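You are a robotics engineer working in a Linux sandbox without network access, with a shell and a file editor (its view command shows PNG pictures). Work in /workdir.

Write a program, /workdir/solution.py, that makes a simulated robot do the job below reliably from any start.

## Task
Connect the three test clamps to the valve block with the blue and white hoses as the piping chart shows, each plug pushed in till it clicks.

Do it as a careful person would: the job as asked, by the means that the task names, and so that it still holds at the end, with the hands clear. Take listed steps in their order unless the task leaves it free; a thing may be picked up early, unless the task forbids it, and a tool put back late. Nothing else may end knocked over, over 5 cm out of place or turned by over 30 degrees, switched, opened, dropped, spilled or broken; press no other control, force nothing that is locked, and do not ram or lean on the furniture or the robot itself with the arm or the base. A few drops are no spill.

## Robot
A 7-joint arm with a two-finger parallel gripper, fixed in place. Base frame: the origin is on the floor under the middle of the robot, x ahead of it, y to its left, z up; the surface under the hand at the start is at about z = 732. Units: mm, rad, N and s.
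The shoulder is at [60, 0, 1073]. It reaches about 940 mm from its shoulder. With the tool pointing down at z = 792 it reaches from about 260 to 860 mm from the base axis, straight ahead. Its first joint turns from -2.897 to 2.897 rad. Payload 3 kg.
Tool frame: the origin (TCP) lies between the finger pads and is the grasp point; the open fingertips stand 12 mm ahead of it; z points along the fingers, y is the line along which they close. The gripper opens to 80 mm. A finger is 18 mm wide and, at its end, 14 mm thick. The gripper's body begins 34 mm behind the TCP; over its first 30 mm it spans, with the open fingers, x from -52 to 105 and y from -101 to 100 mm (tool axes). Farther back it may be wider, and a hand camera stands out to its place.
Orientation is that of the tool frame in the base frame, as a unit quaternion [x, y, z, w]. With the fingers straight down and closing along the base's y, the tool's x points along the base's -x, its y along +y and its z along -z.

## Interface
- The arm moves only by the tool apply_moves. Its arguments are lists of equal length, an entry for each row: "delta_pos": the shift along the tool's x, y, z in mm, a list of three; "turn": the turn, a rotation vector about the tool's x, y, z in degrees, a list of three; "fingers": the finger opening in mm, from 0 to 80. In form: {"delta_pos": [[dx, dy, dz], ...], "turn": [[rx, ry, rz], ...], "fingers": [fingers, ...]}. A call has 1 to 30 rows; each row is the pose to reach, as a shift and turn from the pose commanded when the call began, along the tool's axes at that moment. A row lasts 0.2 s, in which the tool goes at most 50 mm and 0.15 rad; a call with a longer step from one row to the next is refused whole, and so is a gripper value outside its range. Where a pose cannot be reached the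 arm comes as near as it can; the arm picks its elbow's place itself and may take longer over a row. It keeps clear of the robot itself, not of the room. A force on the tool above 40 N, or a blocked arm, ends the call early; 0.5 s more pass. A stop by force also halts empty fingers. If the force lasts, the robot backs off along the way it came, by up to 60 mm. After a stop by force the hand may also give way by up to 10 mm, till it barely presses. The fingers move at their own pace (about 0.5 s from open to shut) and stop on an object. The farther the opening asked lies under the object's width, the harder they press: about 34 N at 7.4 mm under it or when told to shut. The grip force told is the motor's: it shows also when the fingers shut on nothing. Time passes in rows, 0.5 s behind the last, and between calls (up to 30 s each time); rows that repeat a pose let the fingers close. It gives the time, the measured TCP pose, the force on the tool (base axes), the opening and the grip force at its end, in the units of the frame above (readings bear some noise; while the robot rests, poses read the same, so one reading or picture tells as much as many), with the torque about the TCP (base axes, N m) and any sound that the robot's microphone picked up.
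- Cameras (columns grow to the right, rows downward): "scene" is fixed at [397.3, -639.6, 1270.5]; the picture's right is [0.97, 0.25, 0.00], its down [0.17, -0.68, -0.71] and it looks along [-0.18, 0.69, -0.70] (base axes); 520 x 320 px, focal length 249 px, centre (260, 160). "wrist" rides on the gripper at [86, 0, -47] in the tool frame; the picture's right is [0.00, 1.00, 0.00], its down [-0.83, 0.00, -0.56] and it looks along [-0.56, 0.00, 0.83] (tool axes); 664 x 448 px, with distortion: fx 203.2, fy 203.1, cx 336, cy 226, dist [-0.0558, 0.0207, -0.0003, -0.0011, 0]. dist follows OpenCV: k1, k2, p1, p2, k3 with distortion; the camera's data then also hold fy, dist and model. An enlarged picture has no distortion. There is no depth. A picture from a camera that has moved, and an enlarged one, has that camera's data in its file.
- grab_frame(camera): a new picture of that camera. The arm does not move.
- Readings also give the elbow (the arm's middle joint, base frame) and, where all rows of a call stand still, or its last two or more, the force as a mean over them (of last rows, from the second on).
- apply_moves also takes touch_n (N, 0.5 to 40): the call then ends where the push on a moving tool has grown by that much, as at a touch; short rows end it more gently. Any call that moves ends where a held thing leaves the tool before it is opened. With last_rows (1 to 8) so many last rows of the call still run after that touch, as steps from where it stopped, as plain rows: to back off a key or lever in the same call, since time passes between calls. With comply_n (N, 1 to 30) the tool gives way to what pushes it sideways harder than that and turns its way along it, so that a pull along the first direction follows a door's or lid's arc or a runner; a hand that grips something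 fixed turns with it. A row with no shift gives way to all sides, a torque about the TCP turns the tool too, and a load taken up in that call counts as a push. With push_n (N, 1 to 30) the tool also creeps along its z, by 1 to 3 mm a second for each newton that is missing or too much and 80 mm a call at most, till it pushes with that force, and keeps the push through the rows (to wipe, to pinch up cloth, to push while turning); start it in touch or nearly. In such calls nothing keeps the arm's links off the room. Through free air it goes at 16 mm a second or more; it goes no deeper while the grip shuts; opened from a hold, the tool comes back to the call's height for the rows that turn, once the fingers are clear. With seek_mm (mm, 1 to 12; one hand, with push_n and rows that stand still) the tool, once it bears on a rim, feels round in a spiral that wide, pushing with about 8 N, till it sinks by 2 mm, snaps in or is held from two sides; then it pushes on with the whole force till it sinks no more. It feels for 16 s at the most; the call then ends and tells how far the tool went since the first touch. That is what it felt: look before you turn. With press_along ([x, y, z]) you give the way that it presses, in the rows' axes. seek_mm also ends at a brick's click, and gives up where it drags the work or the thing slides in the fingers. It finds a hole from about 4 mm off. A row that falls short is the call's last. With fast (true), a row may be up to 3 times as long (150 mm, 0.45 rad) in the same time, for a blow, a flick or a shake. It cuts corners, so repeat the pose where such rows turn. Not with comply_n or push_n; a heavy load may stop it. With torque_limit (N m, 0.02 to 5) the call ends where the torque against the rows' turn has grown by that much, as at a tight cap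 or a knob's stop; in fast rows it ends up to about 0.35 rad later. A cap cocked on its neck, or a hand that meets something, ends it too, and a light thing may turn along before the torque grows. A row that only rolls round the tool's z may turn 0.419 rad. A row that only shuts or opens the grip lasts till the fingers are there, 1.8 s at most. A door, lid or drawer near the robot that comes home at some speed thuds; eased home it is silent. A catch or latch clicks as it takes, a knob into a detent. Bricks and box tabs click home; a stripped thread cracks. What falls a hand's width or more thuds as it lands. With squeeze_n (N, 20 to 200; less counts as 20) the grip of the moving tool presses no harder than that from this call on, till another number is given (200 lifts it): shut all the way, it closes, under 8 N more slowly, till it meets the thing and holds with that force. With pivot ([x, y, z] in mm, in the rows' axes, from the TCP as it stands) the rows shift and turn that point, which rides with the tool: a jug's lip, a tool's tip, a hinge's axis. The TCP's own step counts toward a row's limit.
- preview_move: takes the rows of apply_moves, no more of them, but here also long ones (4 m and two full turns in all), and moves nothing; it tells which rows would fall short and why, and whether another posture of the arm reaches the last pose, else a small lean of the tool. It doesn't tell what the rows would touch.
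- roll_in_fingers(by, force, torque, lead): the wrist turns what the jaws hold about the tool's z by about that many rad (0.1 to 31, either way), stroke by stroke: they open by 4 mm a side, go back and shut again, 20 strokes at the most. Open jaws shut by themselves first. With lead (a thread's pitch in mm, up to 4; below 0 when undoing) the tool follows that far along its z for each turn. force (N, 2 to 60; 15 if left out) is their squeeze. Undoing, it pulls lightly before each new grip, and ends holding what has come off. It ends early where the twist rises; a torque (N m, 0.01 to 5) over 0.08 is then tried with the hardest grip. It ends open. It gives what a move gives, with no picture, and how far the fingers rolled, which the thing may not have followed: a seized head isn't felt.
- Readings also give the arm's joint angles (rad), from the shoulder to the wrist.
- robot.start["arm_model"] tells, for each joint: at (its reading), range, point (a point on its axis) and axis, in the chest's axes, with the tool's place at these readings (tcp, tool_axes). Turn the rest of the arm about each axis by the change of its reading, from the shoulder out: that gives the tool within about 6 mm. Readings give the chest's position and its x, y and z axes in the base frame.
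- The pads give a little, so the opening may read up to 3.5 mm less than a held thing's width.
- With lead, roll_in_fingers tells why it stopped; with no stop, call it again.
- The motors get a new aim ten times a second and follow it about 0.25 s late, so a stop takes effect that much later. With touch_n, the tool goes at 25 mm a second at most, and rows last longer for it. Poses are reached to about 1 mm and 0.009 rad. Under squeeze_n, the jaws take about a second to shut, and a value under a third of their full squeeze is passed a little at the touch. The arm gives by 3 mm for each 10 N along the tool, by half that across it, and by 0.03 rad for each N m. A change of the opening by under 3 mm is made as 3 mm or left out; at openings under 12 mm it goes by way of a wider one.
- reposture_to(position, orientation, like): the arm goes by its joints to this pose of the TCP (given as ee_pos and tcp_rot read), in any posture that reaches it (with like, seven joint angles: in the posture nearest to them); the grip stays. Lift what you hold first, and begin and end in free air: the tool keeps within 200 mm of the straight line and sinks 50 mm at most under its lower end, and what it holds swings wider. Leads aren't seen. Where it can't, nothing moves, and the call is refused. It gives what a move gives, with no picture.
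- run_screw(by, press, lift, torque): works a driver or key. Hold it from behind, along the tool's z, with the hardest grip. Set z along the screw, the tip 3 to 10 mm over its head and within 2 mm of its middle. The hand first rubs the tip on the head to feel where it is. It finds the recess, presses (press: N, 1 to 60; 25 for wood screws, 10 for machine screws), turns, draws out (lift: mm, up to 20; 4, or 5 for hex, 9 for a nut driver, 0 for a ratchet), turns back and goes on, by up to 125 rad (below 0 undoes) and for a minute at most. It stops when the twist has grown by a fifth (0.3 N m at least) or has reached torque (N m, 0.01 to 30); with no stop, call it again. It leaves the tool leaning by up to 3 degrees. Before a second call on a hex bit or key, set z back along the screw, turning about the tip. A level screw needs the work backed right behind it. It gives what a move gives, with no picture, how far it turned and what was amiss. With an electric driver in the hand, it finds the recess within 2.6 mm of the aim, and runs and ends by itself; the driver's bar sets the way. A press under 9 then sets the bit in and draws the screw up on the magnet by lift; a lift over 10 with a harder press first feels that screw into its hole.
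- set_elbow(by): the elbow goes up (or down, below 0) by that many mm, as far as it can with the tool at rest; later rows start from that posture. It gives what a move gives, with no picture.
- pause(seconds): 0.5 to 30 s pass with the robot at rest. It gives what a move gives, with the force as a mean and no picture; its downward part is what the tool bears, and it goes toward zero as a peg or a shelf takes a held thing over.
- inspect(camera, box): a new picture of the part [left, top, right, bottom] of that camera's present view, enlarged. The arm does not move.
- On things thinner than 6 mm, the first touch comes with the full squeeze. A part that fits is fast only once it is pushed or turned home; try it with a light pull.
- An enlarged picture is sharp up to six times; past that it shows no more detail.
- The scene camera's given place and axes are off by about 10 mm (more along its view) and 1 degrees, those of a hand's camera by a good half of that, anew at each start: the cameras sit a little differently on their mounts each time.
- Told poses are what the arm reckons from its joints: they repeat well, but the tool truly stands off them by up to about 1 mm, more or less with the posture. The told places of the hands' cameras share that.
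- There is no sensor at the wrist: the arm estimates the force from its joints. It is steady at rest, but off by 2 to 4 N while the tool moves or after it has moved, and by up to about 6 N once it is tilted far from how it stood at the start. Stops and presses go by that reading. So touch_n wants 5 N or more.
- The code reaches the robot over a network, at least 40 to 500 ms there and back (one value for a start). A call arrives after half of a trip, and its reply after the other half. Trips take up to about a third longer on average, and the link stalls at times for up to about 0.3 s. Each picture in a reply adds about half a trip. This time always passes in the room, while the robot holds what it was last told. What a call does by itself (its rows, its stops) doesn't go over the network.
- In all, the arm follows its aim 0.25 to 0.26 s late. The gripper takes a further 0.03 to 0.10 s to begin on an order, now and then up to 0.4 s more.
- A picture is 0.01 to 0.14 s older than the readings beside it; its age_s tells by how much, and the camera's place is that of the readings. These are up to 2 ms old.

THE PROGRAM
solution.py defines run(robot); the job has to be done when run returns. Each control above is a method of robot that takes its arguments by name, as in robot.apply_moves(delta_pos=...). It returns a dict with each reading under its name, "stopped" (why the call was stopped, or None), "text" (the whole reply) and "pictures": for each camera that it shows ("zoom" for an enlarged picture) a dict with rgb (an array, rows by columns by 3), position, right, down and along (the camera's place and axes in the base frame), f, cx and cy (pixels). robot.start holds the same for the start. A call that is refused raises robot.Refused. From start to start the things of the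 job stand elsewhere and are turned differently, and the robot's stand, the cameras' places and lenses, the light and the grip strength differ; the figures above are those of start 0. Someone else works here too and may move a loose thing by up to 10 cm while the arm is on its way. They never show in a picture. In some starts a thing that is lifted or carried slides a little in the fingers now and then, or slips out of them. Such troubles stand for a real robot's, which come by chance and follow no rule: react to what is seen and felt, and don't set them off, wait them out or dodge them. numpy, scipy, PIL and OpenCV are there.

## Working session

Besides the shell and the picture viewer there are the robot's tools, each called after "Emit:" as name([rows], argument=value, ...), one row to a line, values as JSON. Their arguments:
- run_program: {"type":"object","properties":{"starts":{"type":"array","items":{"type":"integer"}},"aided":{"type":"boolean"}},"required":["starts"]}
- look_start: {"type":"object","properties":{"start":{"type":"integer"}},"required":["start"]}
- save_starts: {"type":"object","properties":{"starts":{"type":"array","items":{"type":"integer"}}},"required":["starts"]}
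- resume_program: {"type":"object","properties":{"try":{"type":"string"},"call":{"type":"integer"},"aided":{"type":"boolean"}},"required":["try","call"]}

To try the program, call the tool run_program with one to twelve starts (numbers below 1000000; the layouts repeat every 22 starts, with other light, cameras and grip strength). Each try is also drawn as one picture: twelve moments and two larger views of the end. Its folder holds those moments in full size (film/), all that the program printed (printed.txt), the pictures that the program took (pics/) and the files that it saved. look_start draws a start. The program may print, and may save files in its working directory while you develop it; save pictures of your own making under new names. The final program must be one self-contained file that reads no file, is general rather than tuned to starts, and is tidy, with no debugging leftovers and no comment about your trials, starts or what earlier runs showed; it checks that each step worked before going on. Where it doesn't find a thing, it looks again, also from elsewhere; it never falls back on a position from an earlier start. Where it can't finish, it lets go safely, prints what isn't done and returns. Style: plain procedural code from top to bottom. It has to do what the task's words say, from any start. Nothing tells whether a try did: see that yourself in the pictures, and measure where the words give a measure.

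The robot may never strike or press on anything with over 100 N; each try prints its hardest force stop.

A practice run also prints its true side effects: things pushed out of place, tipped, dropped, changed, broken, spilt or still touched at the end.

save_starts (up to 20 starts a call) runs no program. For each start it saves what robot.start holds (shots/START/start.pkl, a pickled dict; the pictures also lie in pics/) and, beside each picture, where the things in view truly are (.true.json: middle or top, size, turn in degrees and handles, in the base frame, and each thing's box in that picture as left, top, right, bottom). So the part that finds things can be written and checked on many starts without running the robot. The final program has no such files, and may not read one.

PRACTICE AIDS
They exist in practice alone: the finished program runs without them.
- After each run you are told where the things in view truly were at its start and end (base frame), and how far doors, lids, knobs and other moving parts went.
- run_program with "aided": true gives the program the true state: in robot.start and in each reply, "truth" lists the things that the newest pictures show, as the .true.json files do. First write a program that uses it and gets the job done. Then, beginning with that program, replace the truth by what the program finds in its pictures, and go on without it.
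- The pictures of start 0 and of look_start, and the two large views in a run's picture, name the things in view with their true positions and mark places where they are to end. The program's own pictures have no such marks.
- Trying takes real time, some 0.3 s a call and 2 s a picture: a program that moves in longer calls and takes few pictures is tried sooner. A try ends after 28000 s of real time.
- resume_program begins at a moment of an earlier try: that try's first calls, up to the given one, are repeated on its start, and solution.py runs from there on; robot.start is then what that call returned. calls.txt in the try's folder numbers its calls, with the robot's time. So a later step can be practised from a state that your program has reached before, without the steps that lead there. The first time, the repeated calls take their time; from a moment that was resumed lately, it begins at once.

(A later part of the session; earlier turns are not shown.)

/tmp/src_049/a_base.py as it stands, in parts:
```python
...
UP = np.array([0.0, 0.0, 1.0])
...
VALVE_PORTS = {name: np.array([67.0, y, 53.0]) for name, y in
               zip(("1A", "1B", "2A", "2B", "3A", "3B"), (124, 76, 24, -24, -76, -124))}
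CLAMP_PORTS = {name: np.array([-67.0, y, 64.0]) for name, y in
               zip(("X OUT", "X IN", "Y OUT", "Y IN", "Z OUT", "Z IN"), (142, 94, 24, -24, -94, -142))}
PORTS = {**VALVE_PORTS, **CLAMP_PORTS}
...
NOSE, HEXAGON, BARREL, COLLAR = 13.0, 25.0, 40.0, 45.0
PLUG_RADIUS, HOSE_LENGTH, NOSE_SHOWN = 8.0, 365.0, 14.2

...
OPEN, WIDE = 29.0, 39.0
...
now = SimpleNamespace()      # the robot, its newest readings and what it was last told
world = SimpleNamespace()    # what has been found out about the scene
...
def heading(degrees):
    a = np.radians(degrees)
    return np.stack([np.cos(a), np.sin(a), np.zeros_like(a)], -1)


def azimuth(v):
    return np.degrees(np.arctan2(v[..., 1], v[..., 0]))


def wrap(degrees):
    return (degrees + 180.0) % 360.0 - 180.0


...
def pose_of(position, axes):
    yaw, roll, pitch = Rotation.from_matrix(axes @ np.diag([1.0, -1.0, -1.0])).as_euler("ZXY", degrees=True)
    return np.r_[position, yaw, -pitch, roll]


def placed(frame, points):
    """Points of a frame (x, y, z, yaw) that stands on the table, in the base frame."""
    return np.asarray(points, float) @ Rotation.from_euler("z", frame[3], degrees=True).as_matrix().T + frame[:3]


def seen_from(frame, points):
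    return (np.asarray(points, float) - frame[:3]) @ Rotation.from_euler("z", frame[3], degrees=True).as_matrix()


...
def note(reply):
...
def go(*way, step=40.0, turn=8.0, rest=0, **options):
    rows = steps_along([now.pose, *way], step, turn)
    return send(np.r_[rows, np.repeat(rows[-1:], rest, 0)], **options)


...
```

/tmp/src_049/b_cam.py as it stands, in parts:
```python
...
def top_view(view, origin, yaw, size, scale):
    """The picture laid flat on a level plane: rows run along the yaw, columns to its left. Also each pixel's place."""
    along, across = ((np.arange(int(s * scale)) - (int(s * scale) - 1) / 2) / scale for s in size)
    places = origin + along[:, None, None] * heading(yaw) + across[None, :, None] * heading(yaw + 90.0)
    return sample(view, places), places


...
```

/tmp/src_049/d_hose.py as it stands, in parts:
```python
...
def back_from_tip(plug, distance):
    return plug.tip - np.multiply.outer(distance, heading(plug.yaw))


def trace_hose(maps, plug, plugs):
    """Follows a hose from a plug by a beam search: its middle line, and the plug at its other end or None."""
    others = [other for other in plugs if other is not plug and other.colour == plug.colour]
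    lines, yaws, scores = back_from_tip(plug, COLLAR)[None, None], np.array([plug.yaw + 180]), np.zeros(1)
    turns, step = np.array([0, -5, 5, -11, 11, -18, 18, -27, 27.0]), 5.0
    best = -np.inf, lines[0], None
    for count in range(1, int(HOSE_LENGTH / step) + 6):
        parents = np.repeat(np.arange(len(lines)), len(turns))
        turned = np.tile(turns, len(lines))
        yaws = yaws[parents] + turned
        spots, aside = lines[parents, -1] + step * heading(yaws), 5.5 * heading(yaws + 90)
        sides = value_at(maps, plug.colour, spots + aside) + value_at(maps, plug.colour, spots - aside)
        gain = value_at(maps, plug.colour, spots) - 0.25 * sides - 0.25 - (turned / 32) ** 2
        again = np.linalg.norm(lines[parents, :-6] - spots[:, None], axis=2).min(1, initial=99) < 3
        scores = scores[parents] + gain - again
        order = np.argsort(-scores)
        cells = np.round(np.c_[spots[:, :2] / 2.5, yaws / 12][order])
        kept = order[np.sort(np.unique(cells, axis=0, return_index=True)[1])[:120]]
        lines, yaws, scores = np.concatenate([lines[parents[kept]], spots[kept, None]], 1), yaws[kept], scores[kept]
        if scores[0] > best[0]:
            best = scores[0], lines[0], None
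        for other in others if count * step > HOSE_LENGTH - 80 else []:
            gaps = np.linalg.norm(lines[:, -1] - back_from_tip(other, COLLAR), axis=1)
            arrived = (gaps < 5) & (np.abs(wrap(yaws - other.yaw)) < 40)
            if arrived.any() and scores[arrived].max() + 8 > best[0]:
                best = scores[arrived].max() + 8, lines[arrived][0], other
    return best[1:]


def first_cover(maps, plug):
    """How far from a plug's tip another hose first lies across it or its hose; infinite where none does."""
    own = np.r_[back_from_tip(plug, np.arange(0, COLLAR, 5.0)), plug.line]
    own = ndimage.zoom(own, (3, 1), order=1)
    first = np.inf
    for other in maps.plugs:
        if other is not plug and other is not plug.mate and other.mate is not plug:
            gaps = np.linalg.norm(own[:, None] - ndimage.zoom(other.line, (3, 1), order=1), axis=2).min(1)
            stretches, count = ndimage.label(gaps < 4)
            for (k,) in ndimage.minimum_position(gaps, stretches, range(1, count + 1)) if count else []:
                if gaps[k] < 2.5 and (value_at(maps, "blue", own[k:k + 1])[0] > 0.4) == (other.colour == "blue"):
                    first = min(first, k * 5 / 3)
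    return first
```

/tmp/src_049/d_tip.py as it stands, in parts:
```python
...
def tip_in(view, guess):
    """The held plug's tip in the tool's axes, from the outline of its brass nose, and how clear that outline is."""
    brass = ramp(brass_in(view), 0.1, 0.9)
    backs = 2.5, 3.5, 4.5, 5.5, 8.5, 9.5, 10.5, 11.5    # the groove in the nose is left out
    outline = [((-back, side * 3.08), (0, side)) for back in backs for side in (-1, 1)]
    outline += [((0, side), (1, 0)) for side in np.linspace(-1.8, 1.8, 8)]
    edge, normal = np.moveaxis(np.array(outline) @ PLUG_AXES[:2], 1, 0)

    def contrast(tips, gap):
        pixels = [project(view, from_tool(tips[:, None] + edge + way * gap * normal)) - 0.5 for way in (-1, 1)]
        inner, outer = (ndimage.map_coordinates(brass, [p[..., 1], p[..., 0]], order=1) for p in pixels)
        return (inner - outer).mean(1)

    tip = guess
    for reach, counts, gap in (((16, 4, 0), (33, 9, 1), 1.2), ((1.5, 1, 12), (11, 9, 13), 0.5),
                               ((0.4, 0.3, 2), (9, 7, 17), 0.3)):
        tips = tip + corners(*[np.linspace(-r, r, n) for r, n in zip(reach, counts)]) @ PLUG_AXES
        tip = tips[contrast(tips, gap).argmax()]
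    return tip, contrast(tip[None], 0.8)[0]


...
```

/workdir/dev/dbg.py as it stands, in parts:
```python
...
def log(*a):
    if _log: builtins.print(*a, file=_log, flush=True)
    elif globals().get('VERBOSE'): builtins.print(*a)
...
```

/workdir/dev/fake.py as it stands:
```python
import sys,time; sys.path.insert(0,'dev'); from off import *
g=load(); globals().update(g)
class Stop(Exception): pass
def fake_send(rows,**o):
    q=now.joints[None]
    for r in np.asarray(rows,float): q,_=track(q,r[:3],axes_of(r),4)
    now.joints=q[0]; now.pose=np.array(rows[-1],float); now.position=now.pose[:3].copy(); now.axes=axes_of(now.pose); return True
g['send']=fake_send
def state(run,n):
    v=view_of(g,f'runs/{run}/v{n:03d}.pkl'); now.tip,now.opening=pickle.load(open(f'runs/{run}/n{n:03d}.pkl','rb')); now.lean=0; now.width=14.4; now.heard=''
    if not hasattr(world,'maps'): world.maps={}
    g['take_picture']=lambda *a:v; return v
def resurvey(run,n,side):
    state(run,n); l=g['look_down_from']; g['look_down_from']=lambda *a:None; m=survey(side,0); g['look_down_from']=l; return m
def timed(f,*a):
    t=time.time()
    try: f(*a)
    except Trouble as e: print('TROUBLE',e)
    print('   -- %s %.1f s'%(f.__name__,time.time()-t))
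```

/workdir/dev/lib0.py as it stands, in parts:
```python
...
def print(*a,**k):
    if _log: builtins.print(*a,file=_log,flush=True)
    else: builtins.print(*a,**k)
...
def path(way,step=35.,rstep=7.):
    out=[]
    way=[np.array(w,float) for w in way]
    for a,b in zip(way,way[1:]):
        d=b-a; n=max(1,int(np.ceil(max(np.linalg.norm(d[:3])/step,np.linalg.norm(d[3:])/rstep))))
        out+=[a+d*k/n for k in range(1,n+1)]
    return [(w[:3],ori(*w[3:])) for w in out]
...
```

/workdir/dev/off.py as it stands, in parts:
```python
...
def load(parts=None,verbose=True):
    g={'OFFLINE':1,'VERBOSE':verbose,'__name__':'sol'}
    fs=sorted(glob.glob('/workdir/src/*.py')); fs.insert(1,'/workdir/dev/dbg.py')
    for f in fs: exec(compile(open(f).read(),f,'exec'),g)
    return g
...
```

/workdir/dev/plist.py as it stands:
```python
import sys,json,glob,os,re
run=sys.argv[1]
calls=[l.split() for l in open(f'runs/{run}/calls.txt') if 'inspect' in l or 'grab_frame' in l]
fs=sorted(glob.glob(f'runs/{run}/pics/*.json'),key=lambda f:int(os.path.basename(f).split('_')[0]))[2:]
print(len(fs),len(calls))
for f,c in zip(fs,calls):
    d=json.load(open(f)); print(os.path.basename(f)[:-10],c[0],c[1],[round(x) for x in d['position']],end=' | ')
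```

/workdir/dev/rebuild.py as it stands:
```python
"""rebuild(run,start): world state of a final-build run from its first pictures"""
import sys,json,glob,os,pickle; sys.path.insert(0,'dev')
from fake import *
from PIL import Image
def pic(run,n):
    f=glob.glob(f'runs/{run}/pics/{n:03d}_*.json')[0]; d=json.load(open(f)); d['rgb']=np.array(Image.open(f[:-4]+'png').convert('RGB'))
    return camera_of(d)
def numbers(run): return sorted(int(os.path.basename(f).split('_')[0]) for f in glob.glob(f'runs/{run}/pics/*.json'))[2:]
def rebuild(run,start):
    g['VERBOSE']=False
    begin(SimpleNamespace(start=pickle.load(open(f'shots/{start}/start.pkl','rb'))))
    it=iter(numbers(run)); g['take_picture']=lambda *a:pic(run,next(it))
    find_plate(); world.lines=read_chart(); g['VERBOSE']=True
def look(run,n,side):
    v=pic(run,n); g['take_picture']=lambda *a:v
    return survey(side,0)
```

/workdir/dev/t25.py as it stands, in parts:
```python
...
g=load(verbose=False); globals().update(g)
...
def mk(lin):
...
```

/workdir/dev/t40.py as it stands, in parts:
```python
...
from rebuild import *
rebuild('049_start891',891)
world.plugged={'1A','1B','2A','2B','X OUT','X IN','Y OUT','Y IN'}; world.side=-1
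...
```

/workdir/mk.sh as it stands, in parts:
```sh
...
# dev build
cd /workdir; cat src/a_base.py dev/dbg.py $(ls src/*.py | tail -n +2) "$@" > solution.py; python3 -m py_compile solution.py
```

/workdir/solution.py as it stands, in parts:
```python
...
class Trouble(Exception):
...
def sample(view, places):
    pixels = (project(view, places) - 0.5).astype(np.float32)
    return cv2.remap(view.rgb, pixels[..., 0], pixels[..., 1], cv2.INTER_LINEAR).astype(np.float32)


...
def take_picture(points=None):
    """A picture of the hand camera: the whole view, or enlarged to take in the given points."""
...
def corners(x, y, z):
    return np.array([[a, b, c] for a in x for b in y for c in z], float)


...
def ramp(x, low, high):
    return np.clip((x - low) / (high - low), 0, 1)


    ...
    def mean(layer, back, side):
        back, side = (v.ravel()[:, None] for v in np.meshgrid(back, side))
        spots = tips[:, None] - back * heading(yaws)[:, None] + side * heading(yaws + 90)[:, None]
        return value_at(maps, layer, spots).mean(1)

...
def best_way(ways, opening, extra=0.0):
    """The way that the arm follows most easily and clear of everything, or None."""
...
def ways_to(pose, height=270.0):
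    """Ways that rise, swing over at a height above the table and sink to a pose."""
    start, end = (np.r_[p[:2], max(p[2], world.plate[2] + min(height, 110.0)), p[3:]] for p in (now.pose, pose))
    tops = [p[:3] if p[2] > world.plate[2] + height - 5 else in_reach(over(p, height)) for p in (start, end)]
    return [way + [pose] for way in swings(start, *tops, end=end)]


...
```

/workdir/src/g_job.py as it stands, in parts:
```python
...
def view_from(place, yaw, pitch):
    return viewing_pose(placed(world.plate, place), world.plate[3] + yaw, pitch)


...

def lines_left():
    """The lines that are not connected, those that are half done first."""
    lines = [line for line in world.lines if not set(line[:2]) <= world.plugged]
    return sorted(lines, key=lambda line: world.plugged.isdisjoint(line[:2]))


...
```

View /workdir/v/a.png

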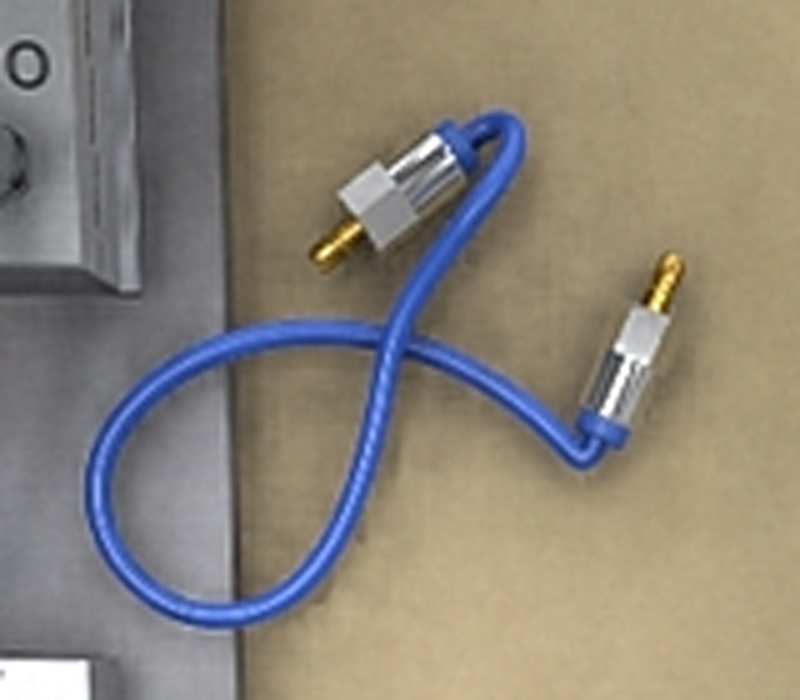

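```bash
cd /workdir; python3 dev/plist.py 049_start891 | tr '|' '\n' | sed -n '1,62p' | tr '\n' '|'; cat > dev/t41.py <<'EOF'
import sys; sys.path.insert(0,'dev')
from rebuild import *
run='049_start891'; rebuild(run,891)
ims=[]
for n in numbers(run):
    v=pic(run,n); p=seen_from(world.plate,v.told_place)
    if n<565 and p[2]>450 and p[1]>150:
        f,_=top_view(v,placed(world.plate,(30,270,8)),world.plate[3],(440,440),0.75)
        f=np.ascontiguousarray(f[::-1,::-1,::-1].astype(np.uint8)); cv2.putText(f,str(n),(3,14),0,.5,(0,0,255),2); ims.append(f)
while len(ims)%5: ims.append(ims[0]*0)
cv2.imwrite('v/a.png',np.vstack([np.hstack(ims[k:k+5]) for k in range(0,len(ims),5)]))
EOF
python3 dev/t41.py
```

```text
335 335|002_ 2 1.9 [399, 186, 1200] | 004 4 4.5 [386, 376, 1085] | 007 6 8.4 [412, 283, 1046] | 009 8 12.1 [273, 272, 1049] | 012 10 16.1 [280, 406, 1051] | 014 12 20.3 [344, 342, 1100] | 017 14 24.8 [188, 568, 1200] | 021 17 35.6 [72, 686, 886] | 024 20 38.3 [78, 706, 831] | 028 23 41.2 [78, 706, 886] | 032 26 51.0 [417, 466, 896] | 047 37 78.2 [188, 569, 1201] | 050 39 85.8 [142, 652, 886] | 053 42 88.5 [136, 670, 832] | 057 45 91.4 [136, 670, 886] | 061 48 114.7 [387, 282, 930] | 075 59 143.5 [189, 568, 1200] | 078 61 151.6 [228, 662, 886] | 081 64 154.3 [248, 671, 831] | 084 67 157.2 [247, 671, 885] | 088 70 167.2 [386, 362, 893] | 108 87 205.7 [186, 573, 1198] | 111 89 210.9 [193, 623, 882] | 114 92 213.8 [173, 626, 829] | 119 96 217.7 [168, 627, 884] | 123 99 241.1 [421, 250, 931] | 136 110 267.5 [187, 567, 1200] | 150 122 302.2 [188, 568, 1200] | 160 131 328.5 [188, 569, 1200] | 171 141 354.9 [166, 577, 1200] | 175 144 365.3 [280, 645, 887] | 178 147 368.0 [286, 666, 835] | 181 150 370.9 [286, 665, 887] | 186 154 383.4 [254, 313, 897] | 198 165 410.4 [187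, 569, 1201] | 200 167 414.0 [167, 576, 1201] | 207 173 439.6 [253, 316, 1095] | 210 176 448.3 [227, 308, 896] | 222 187 474.9 [188, 569, 1201] | 224 189 478.4 [166, 576, 1200] | 240 204 517.8 [184, 567, 1203] | 253 216 547.9 [165, 575, 1200] | 255 218 553.1 [144, 578, 885] | 259 221 555.8 [128, 564, 830] | 262 224 558.7 [128, 564, 886] | 265 227 568.8 [255, 316, 895] | 285 246 595.9 [253, 316, 846] | 308 268 627.1 [253, 315, 847] | 324 283 661.6 [187, 567, 1201] | 336 294 696.4 [165, 576, 1200] | 342 300 722.6 [303, 365, 1096] | 346 303 731.2 [228, 306, 896] | 365 322 758.3 [228, 306, 846] | 382 338 797.8 [188, 569, 1200] | 394 349 833.9 [166, 576, 1201] | 400 355 860.4 [304, 366, 1097] | 404 358 869.7 [240, 307, 899] | 423 377 897.2 [239, 302, 852] | 434 387 916.7 [236, 309, 850] | 436 389 924.1 [123, 388, 943] | 454 406 965.0 [188, 568, 1201] |
```

View /workdir/v/a.png

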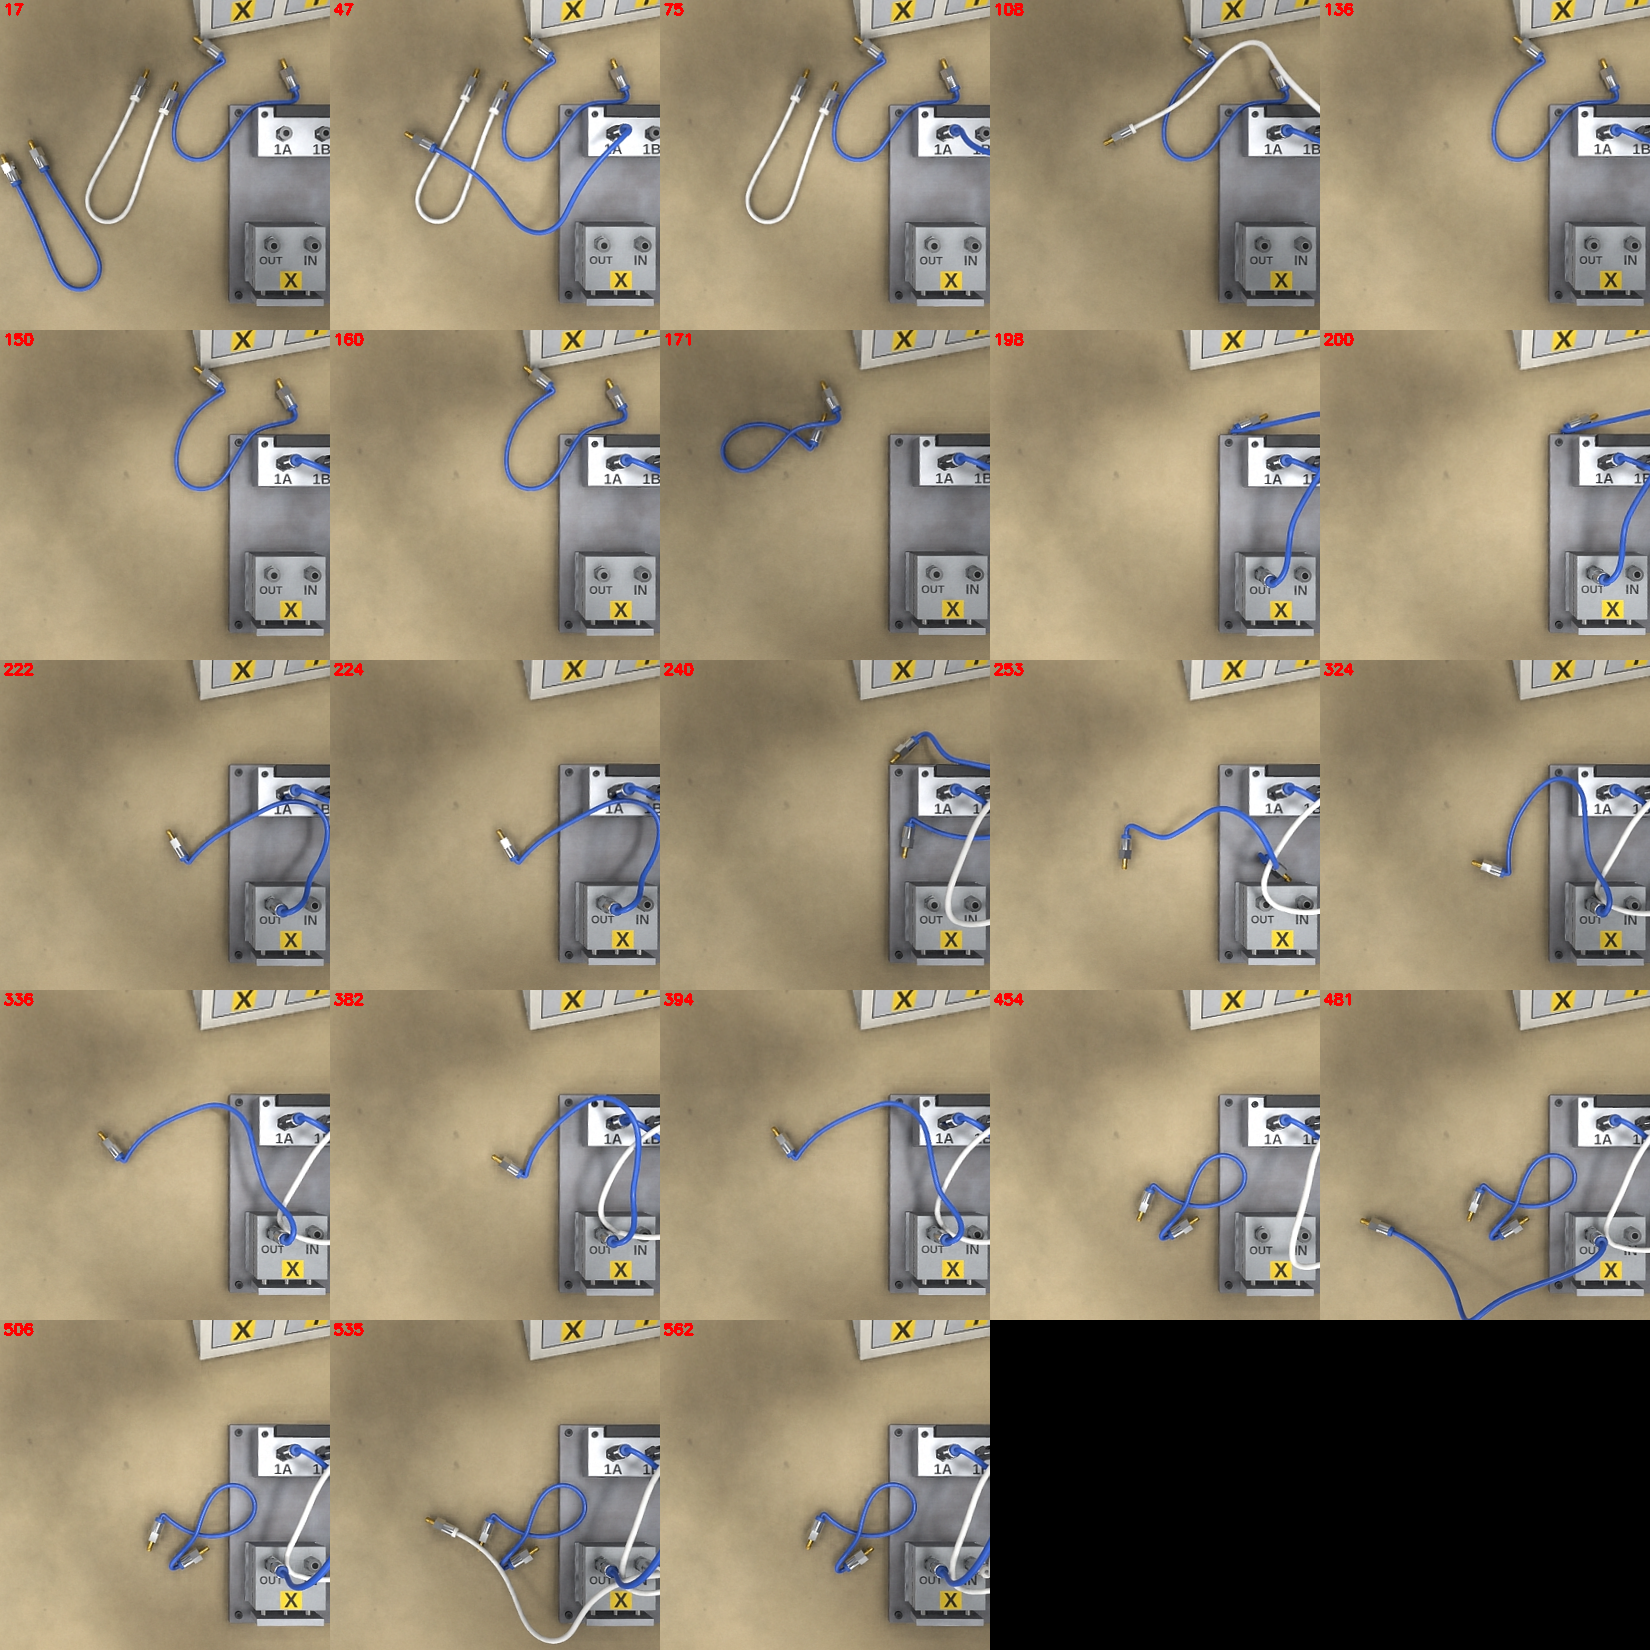

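```bash
cd /workdir; python3 - <<'EOF'
import cv2,numpy as np,json
ims=[]
for f in ('shots/891/pics/000_scene.png','shots/11/pics/000_scene.png','shots/891/pics/000_wrist.png','shots/11/pics/000_wrist.png','runs/049_start891/pics/002_wrist.png','runs/047_start671/pics/002_wrist.png'):
    im=cv2.imread(f); ims.append(cv2.resize(im,(830,520),interpolation=cv2.INTER_CUBIC))
cv2.imwrite('v/a.png',np.vstack([np.hstack(ims[k:k+2]) for k in (0,2,4)]))
EOF
python3 -c "
import json
for t in json.load(open('/workdir/shots/891/pics/000_scene.true.json')): print(str(t)[:200])" 2>&1 | head -30
```

```text
time_s
things
```

View /workdir/v/a.png

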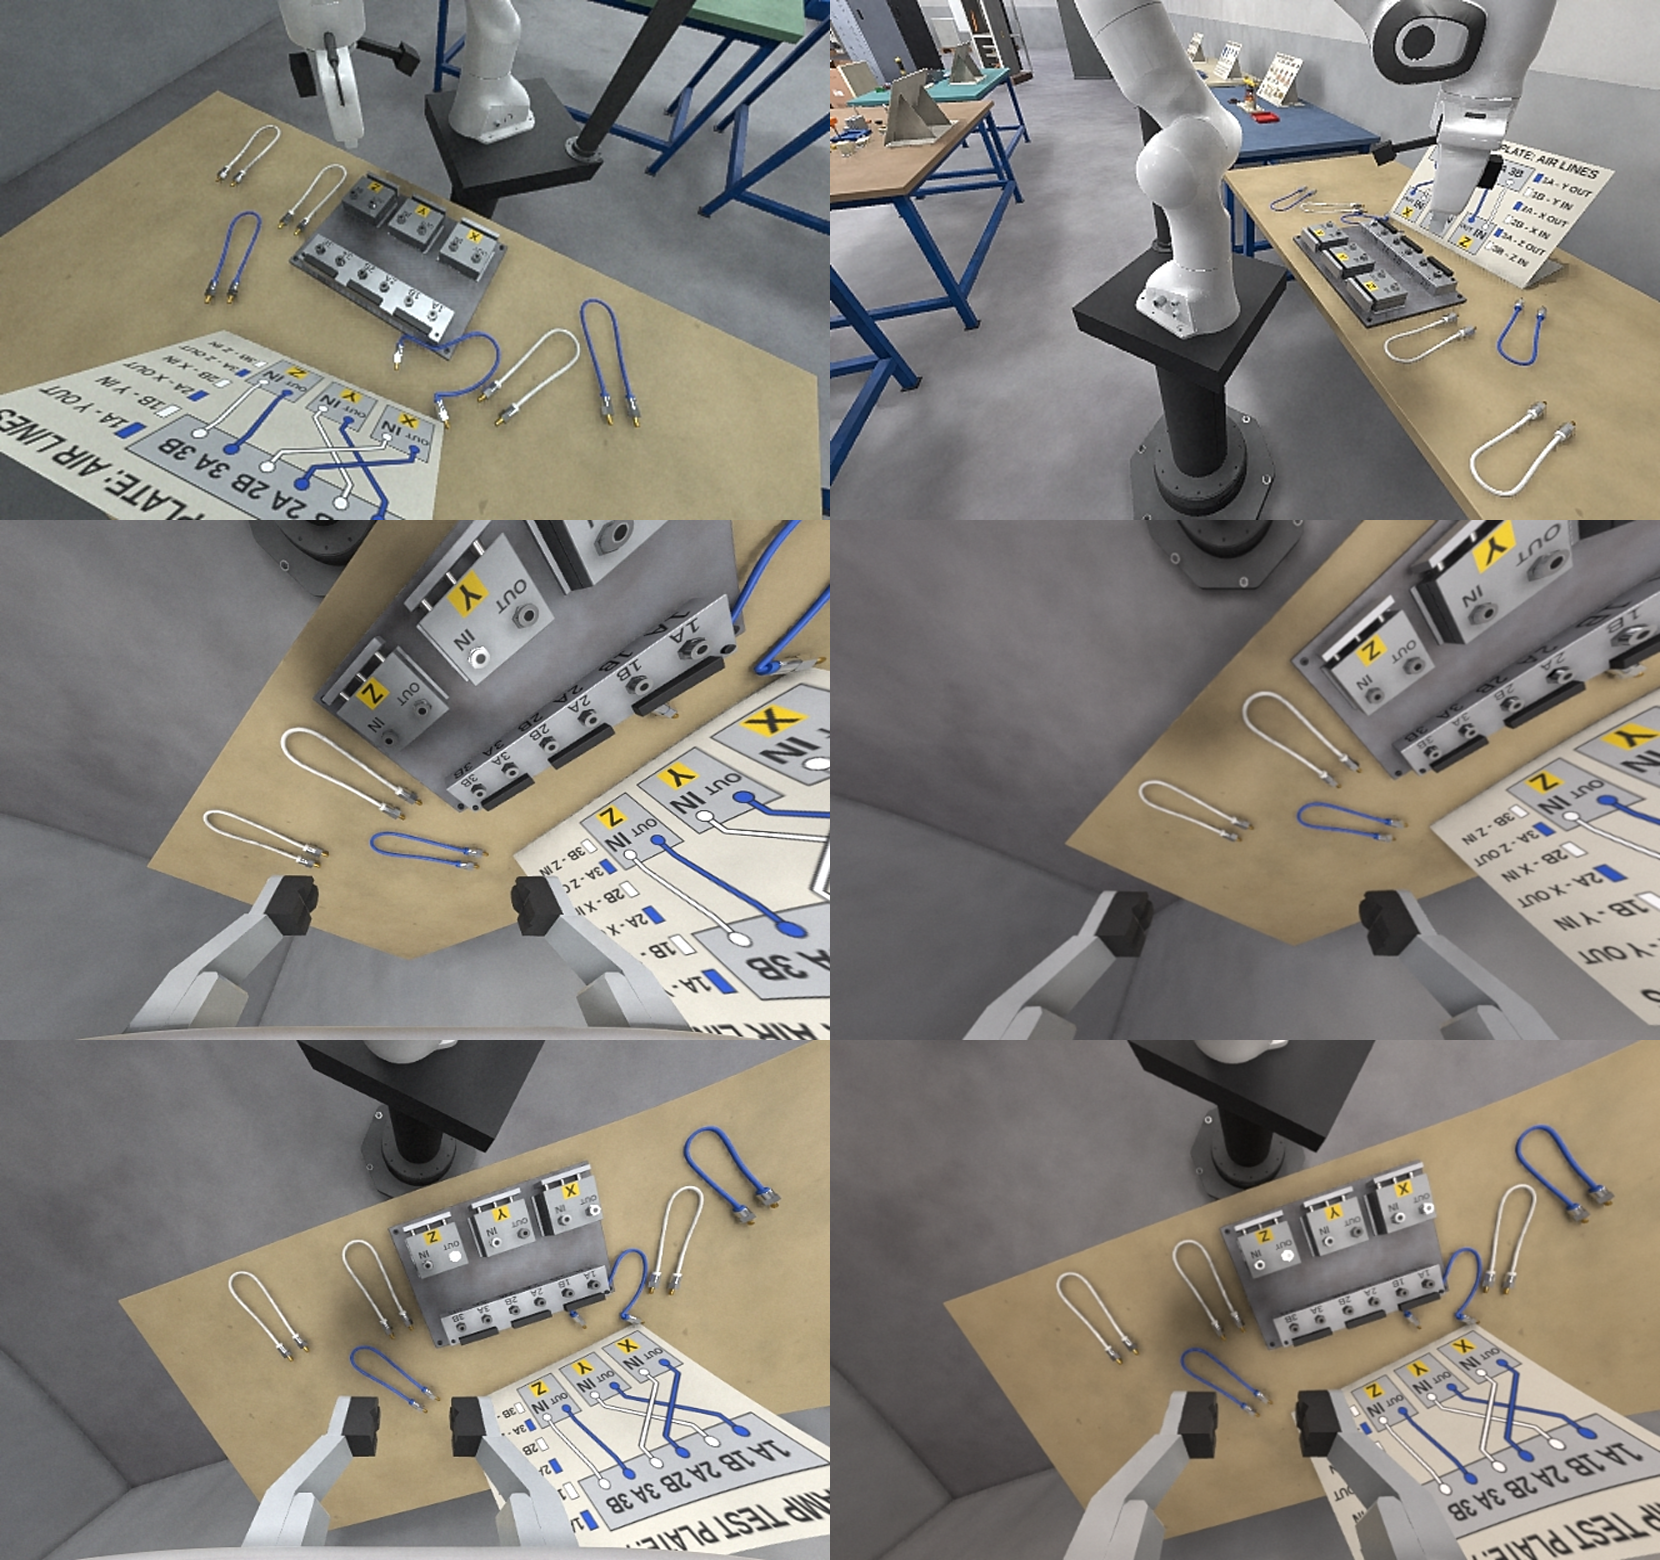

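```bash
cd /workdir; cp -r src /tmp/src_051; python3 - <<'EOF'
import re
s=open('src/d_hose.py').read()
old=s[s.index('def trace_hose'):s.index('def first_cover')]
new=old.replace("""        turned = np.tile(turns, len(lines))
        yaws = yaws[parents] + turned
""","""        turned = np.tile(turns, len(lines))
        yaws = yaws[parents] + turned * (2.5 if count < 5 else 1)    # a hose may be kinked just behind its plug
""").replace("""            gaps = np.linalg.norm(lines[:, -1] - back_from_tip(other, COLLAR), axis=1)
            arrived = (gaps < 5) & (np.abs(wrap(yaws - other.yaw)) < 40)
""","""            gaps = np.linalg.norm(lines[:, -1] - back_from_tip(other, COLLAR + 2), axis=1)
            arrived = (gaps < 6) & (np.abs(wrap(yaws - other.yaw)) < 120)
""")
open('src/d_hose.py','w').write(s.replace(old,new))
open('/tmp/oldtrace.py','w').write(old.replace('def trace_hose','def old_trace'))
EOF
cat > dev/t42.py <<'EOF'
import sys; sys.path.insert(0,'dev')
from rebuild import *
exec(open('/tmp/oldtrace.py').read(),g)
run='049_start891'; rebuild(run,891); g['VERBOSE']=False
ims=[]
for n in numbers(run):
    v=pic(run,n); p=seen_from(world.plate,v.told_place)
    if n<565 and p[2]>450 and p[1]>150:
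        m=look(run,n,1)
        f,pl=top_view(v,placed(world.plate,(30,270,8)),world.plate[3],(440,440),0.75)
        f=np.ascontiguousarray(f[::-1,::-1,::-1].astype(np.uint8)); cv2.putText(f,str(n),(3,14),0,.5,(0,0,255),2); ims.append(f)
        for q in m.plugs:
            l=seen_from(world.plate,np.r_[[q.tip],q.line]); px=np.c_[(490-l[:,1])*.75,(250-l[:,0])*.75].round().astype(np.int32)
            cv2.polylines(f,[px],False,(0,255,0) if q.mate else (0,0,255),1); cv2.circle(f,tuple(int(a) for a in px[0]),4,(0,255,255),1)
while len(ims)%5: ims.append(ims[0]*0)
cv2.imwrite('v/a.png',np.vstack([np.hstack(ims[k:k+5]) for k in range(0,len(ims),5)]))
EOF
python3 dev/t42.py
```

```text
(no output)
```

View /workdir/v/a.png

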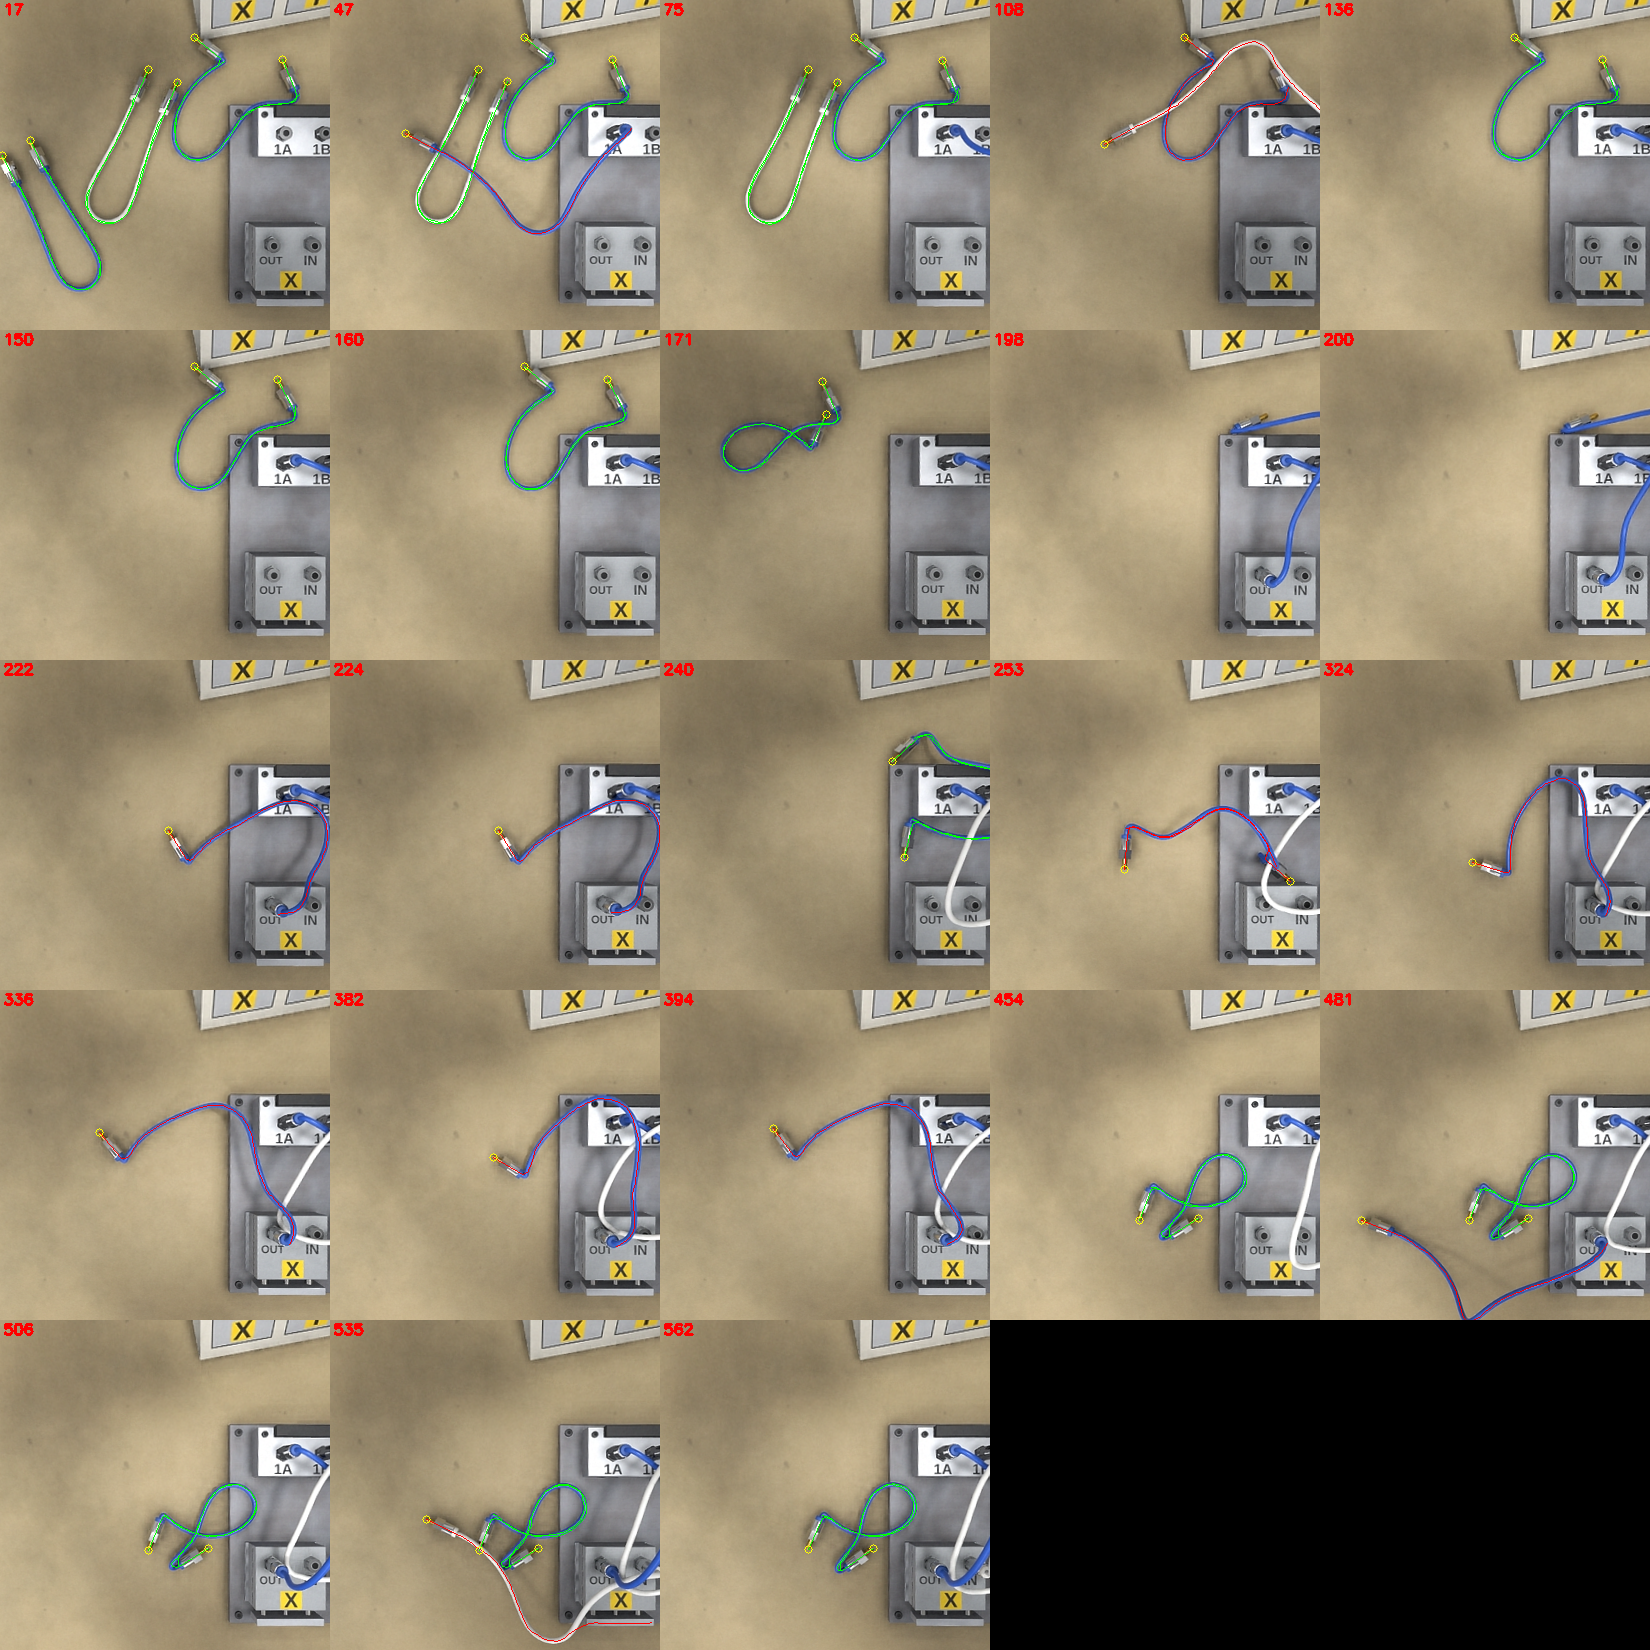

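```bash
cd /workdir; nproc; cat > dev/t43.py <<'EOF'
import sys; sys.path.insert(0,'dev')
from rebuild import *
from multiprocessing import Pool
exec(open('/tmp/oldtrace.py').read(),g); g['VERBOSE']=False
new=g['trace_hose']
def one(run):
    out=[]; k=0
    for f in sorted(glob.glob(f'runs/{run}/v*.pkl'))[6:]:
        n=int(os.path.basename(f)[1:-4]); v=state(run,n); p=seen_from(world.plate,v.told_place)
        if p[2]>440 and abs(p[1])>150:
            r=[]; k+=1
            for t in (g['old_trace'],new):
                g['trace_hose']=t; m=resurvey(run,n,int(np.sign(p[1])))
                r.append([(q.colour[0],*seen_from(world.plate,q.tip)[:2].round().astype(int).tolist(),q.mate is not None,bool(q.covered>140)) for q in m.plugs])
            if r[0]!=r[1]: out.append((run,n,set(r[0])-set(r[1]),set(r[1])-set(r[0])))
    return k,out
runs=[os.path.basename(r) for r in sorted(glob.glob('runs/047*')+glob.glob('runs/041*'))]
with Pool(4) as P:
    res=P.map(one,runs)
print(sum(k for k,_ in res))
for k,out in res:
    for o in out: print(o)
EOF
time OMP_NUM_THREADS=1 python3 dev/t43.py
```

```text
2
Still running in the background as job /tmp/bash_jobs.1000/c5a0424f9034 (pid 11927).
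```

```bash
cd /workdir; cat /tmp/bash_jobs.1000/c5a0424f9034/stdout; tail -20 /tmp/bash_jobs.1000/c5a0424f9034/stderr
```

```text
2
    return (np.asarray(points, float) - frame[:3]) @ Rotation.from_euler("z", frame[3], degrees=True).as_matrix()
                                        ~~~~~^^^^
TypeError: 'NoneType' object is not subscriptable
"""

The above exception was the direct cause of the following exception:

Traceback (most recent call last):
  File "/workdir/dev/t43.py", line 19, in <module>
    res=P.map(one,runs)
TypeError: 'NoneType' object is not subscriptable

real	12m38.117s
user	20m56.301s
sys	0m21.913s
```

```bash
cd /workdir; python3 - <<'EOF'
s=open('dev/t43.py').read()
s=s.replace("v=state(run,n); p=","v=state(run,n)\n        if world.plate is None or not hasattr(world,'chart'): continue\n        p=").replace("out.append((run,n,set(r[0])-set(r[1]),set(r[1])-set(r[0])))","print(run,n,set(r[0])-set(r[1]),set(r[1])-set(r[0]),flush=True)").replace("+glob.glob('runs/041*')","").replace("Pool(4)","Pool(2)")
open('dev/t43.py','w').write(s)
EOF
(OMP_NUM_THREADS=1 nohup python3 dev/t43.py > /tmp/t43.out 2>&1 &)
python3 - <<'EOF'
s=open('src/c_plate.py').read()
s=s.rstrip('\n')+'''


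def nose_shown(view, port):
    """How many mm of brass nose a picture from the side shows over a port; none where the plug is home."""
    top = placed(world.plate, PORTS[port])
    front = azimuth(view.told_place - top)
    around = NOSE_RADIUS * heading(front + np.linspace(-40, 40, 9))
    red, _, blue = np.moveaxis(sample(view, top + np.arange(-1, 12, 0.2)[:, None, None] * UP + around), -1, 0)
    return 0.2 * ramp(np.log((red + 8) / (blue + 8)) - world.table_warmth, 0.1, 0.4).mean(1).sum()
'''
open('src/c_plate.py','w').write(s)
s=open('src/a_base.py').read()
s=s.replace("PLUG_RADIUS, HOSE_LENGTH, NOSE_SHOWN = 8.0, 365.0, 14.2","PLUG_RADIUS, NOSE_RADIUS, HOSE_LENGTH, NOSE_SHOWN = 8.0, 3.08, 365.0, 14.2")
open('src/a_base.py','w').write(s)
s=open('src/d_tip.py').read()
s=s.replace("side * 3.08","side * NOSE_RADIUS")
open('src/d_tip.py','w').write(s)
s=open('src/g_job.py').read()
s=s.replace('''def lines_left():''','''def raised_plugs():
    """Looks low along both rows of ports from both ends, for plugs that stand in their ports but are not home."""
    raised = set()
    for side, ports in ((1, VALVE_PORTS), (1, CLAMP_PORTS), (-1, CLAMP_PORTS), (-1, VALVE_PORTS)):
        near = [port for port in ports if side * PORTS[port][1] > 0]
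        stand = (-np.sign(PORTS[near[0]][0]) * 60, side * 350, 165)
        way = best_way(ways_to(view_from(stand, side * 90, -35), 300.0), now.opening)
        if way and go(*way, step=30.0, rest=2):
            view = take_picture(placed(world.plate, np.vstack([PORTS[port] + corners((-15, 15), (0,), (-10, 30))
                                                               for port in near])))
            log("noses", {port: round(float(nose_shown(view, port)), 2) for port in ports})  #DBG
            raised |= {port for port in near if nose_shown(view, port) > 1.0}
    return raised


def lines_left():''')
open('src/g_job.py','w').write(s)
EOF
cat > dev/resume2.py <<'EOF'
"""resume2.py run start 'code': solution.py that takes up a final-build run with all ports plugged"""
import sys,base64,subprocess; sys.path.insert(0,'dev')
from rebuild import *
run,start,code=sys.argv[1],int(sys.argv[2]),sys.argv[3]
rebuild(run,start); look(run,numbers(run)[6],1)
w={k:v for k,v in vars(world).items() if k not in ('maps','lens')}; lv=dict(vars(world.lens)); shape=lv.pop('rgb').shape
blob=base64.b64encode(pickle.dumps((w,lv,shape))).decode()
open('/tmp/tail.py','w').write(f'''
_run=run
def run(robot):
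    import base64
    w,lv,shape=pickle.loads(base64.b64decode("{blob}"))
    vars(world).update(w); world.lens=SimpleNamespace(rgb=np.zeros(shape),**lv); world.maps={{}}; world.plugged=set(PORTS)
    now.robot,now.opening,now.heard,now.tip=robot,OPEN,"",None
    now.lean=0.; now.popped=False; note(robot.pause(seconds=0.5)); now.pose=pose_of(now.position,now.axes)
'''+''.join('    '+l+'\n' for l in code.split('\n')))
subprocess.run(['./mk.sh','/tmp/tail.py'])
EOF
cat > dev/t44.py <<'EOF'
import sys; sys.path.insert(0,'dev')
from rebuild import *
for run in sorted(glob.glob('runs/047*')):
    run=os.path.basename(run); n=len(glob.glob(f'runs/{run}/v*.pkl')); state(run,n); now.reply={'stopped':None}
    print(run,world.plate); raised_plugs()
EOF
python3 dev/t44.py | grep -v noses
```

```text
047_start660 [556.21   0.01 721.07   0.13]Traceback (most recent call last):
  File "/workdir/dev/t44.py", line 5, in <module>
    print(run,world.plate); raised_plugs()
                            ~~~~~~~~~~~~^^
  File "/workdir/src/g_job.py", line 595, in raised_plugs
    way = best_way(ways_to(view_from(stand, side * 90, -35), 300.0), now.opening)
                           ~~~~~~~~~^^^^^^^^^^^^^^^^^^^^^^^
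  File "/workdir/src/g_job.py", line 21, in view_from
    return viewing_pose(placed(world.plate, place), world.plate[3] + yaw, pitch)
  File "/workdir/src/b_cam.py", line 66, in viewing_pose
    pose[:3] = place - axes_of(pose) @ world.lens.told_place
                                       ^^^^^^^^^^
AttributeError: 'types.SimpleNamespace' object has no attribute 'lens'. Did you mean: 'lines'?
```

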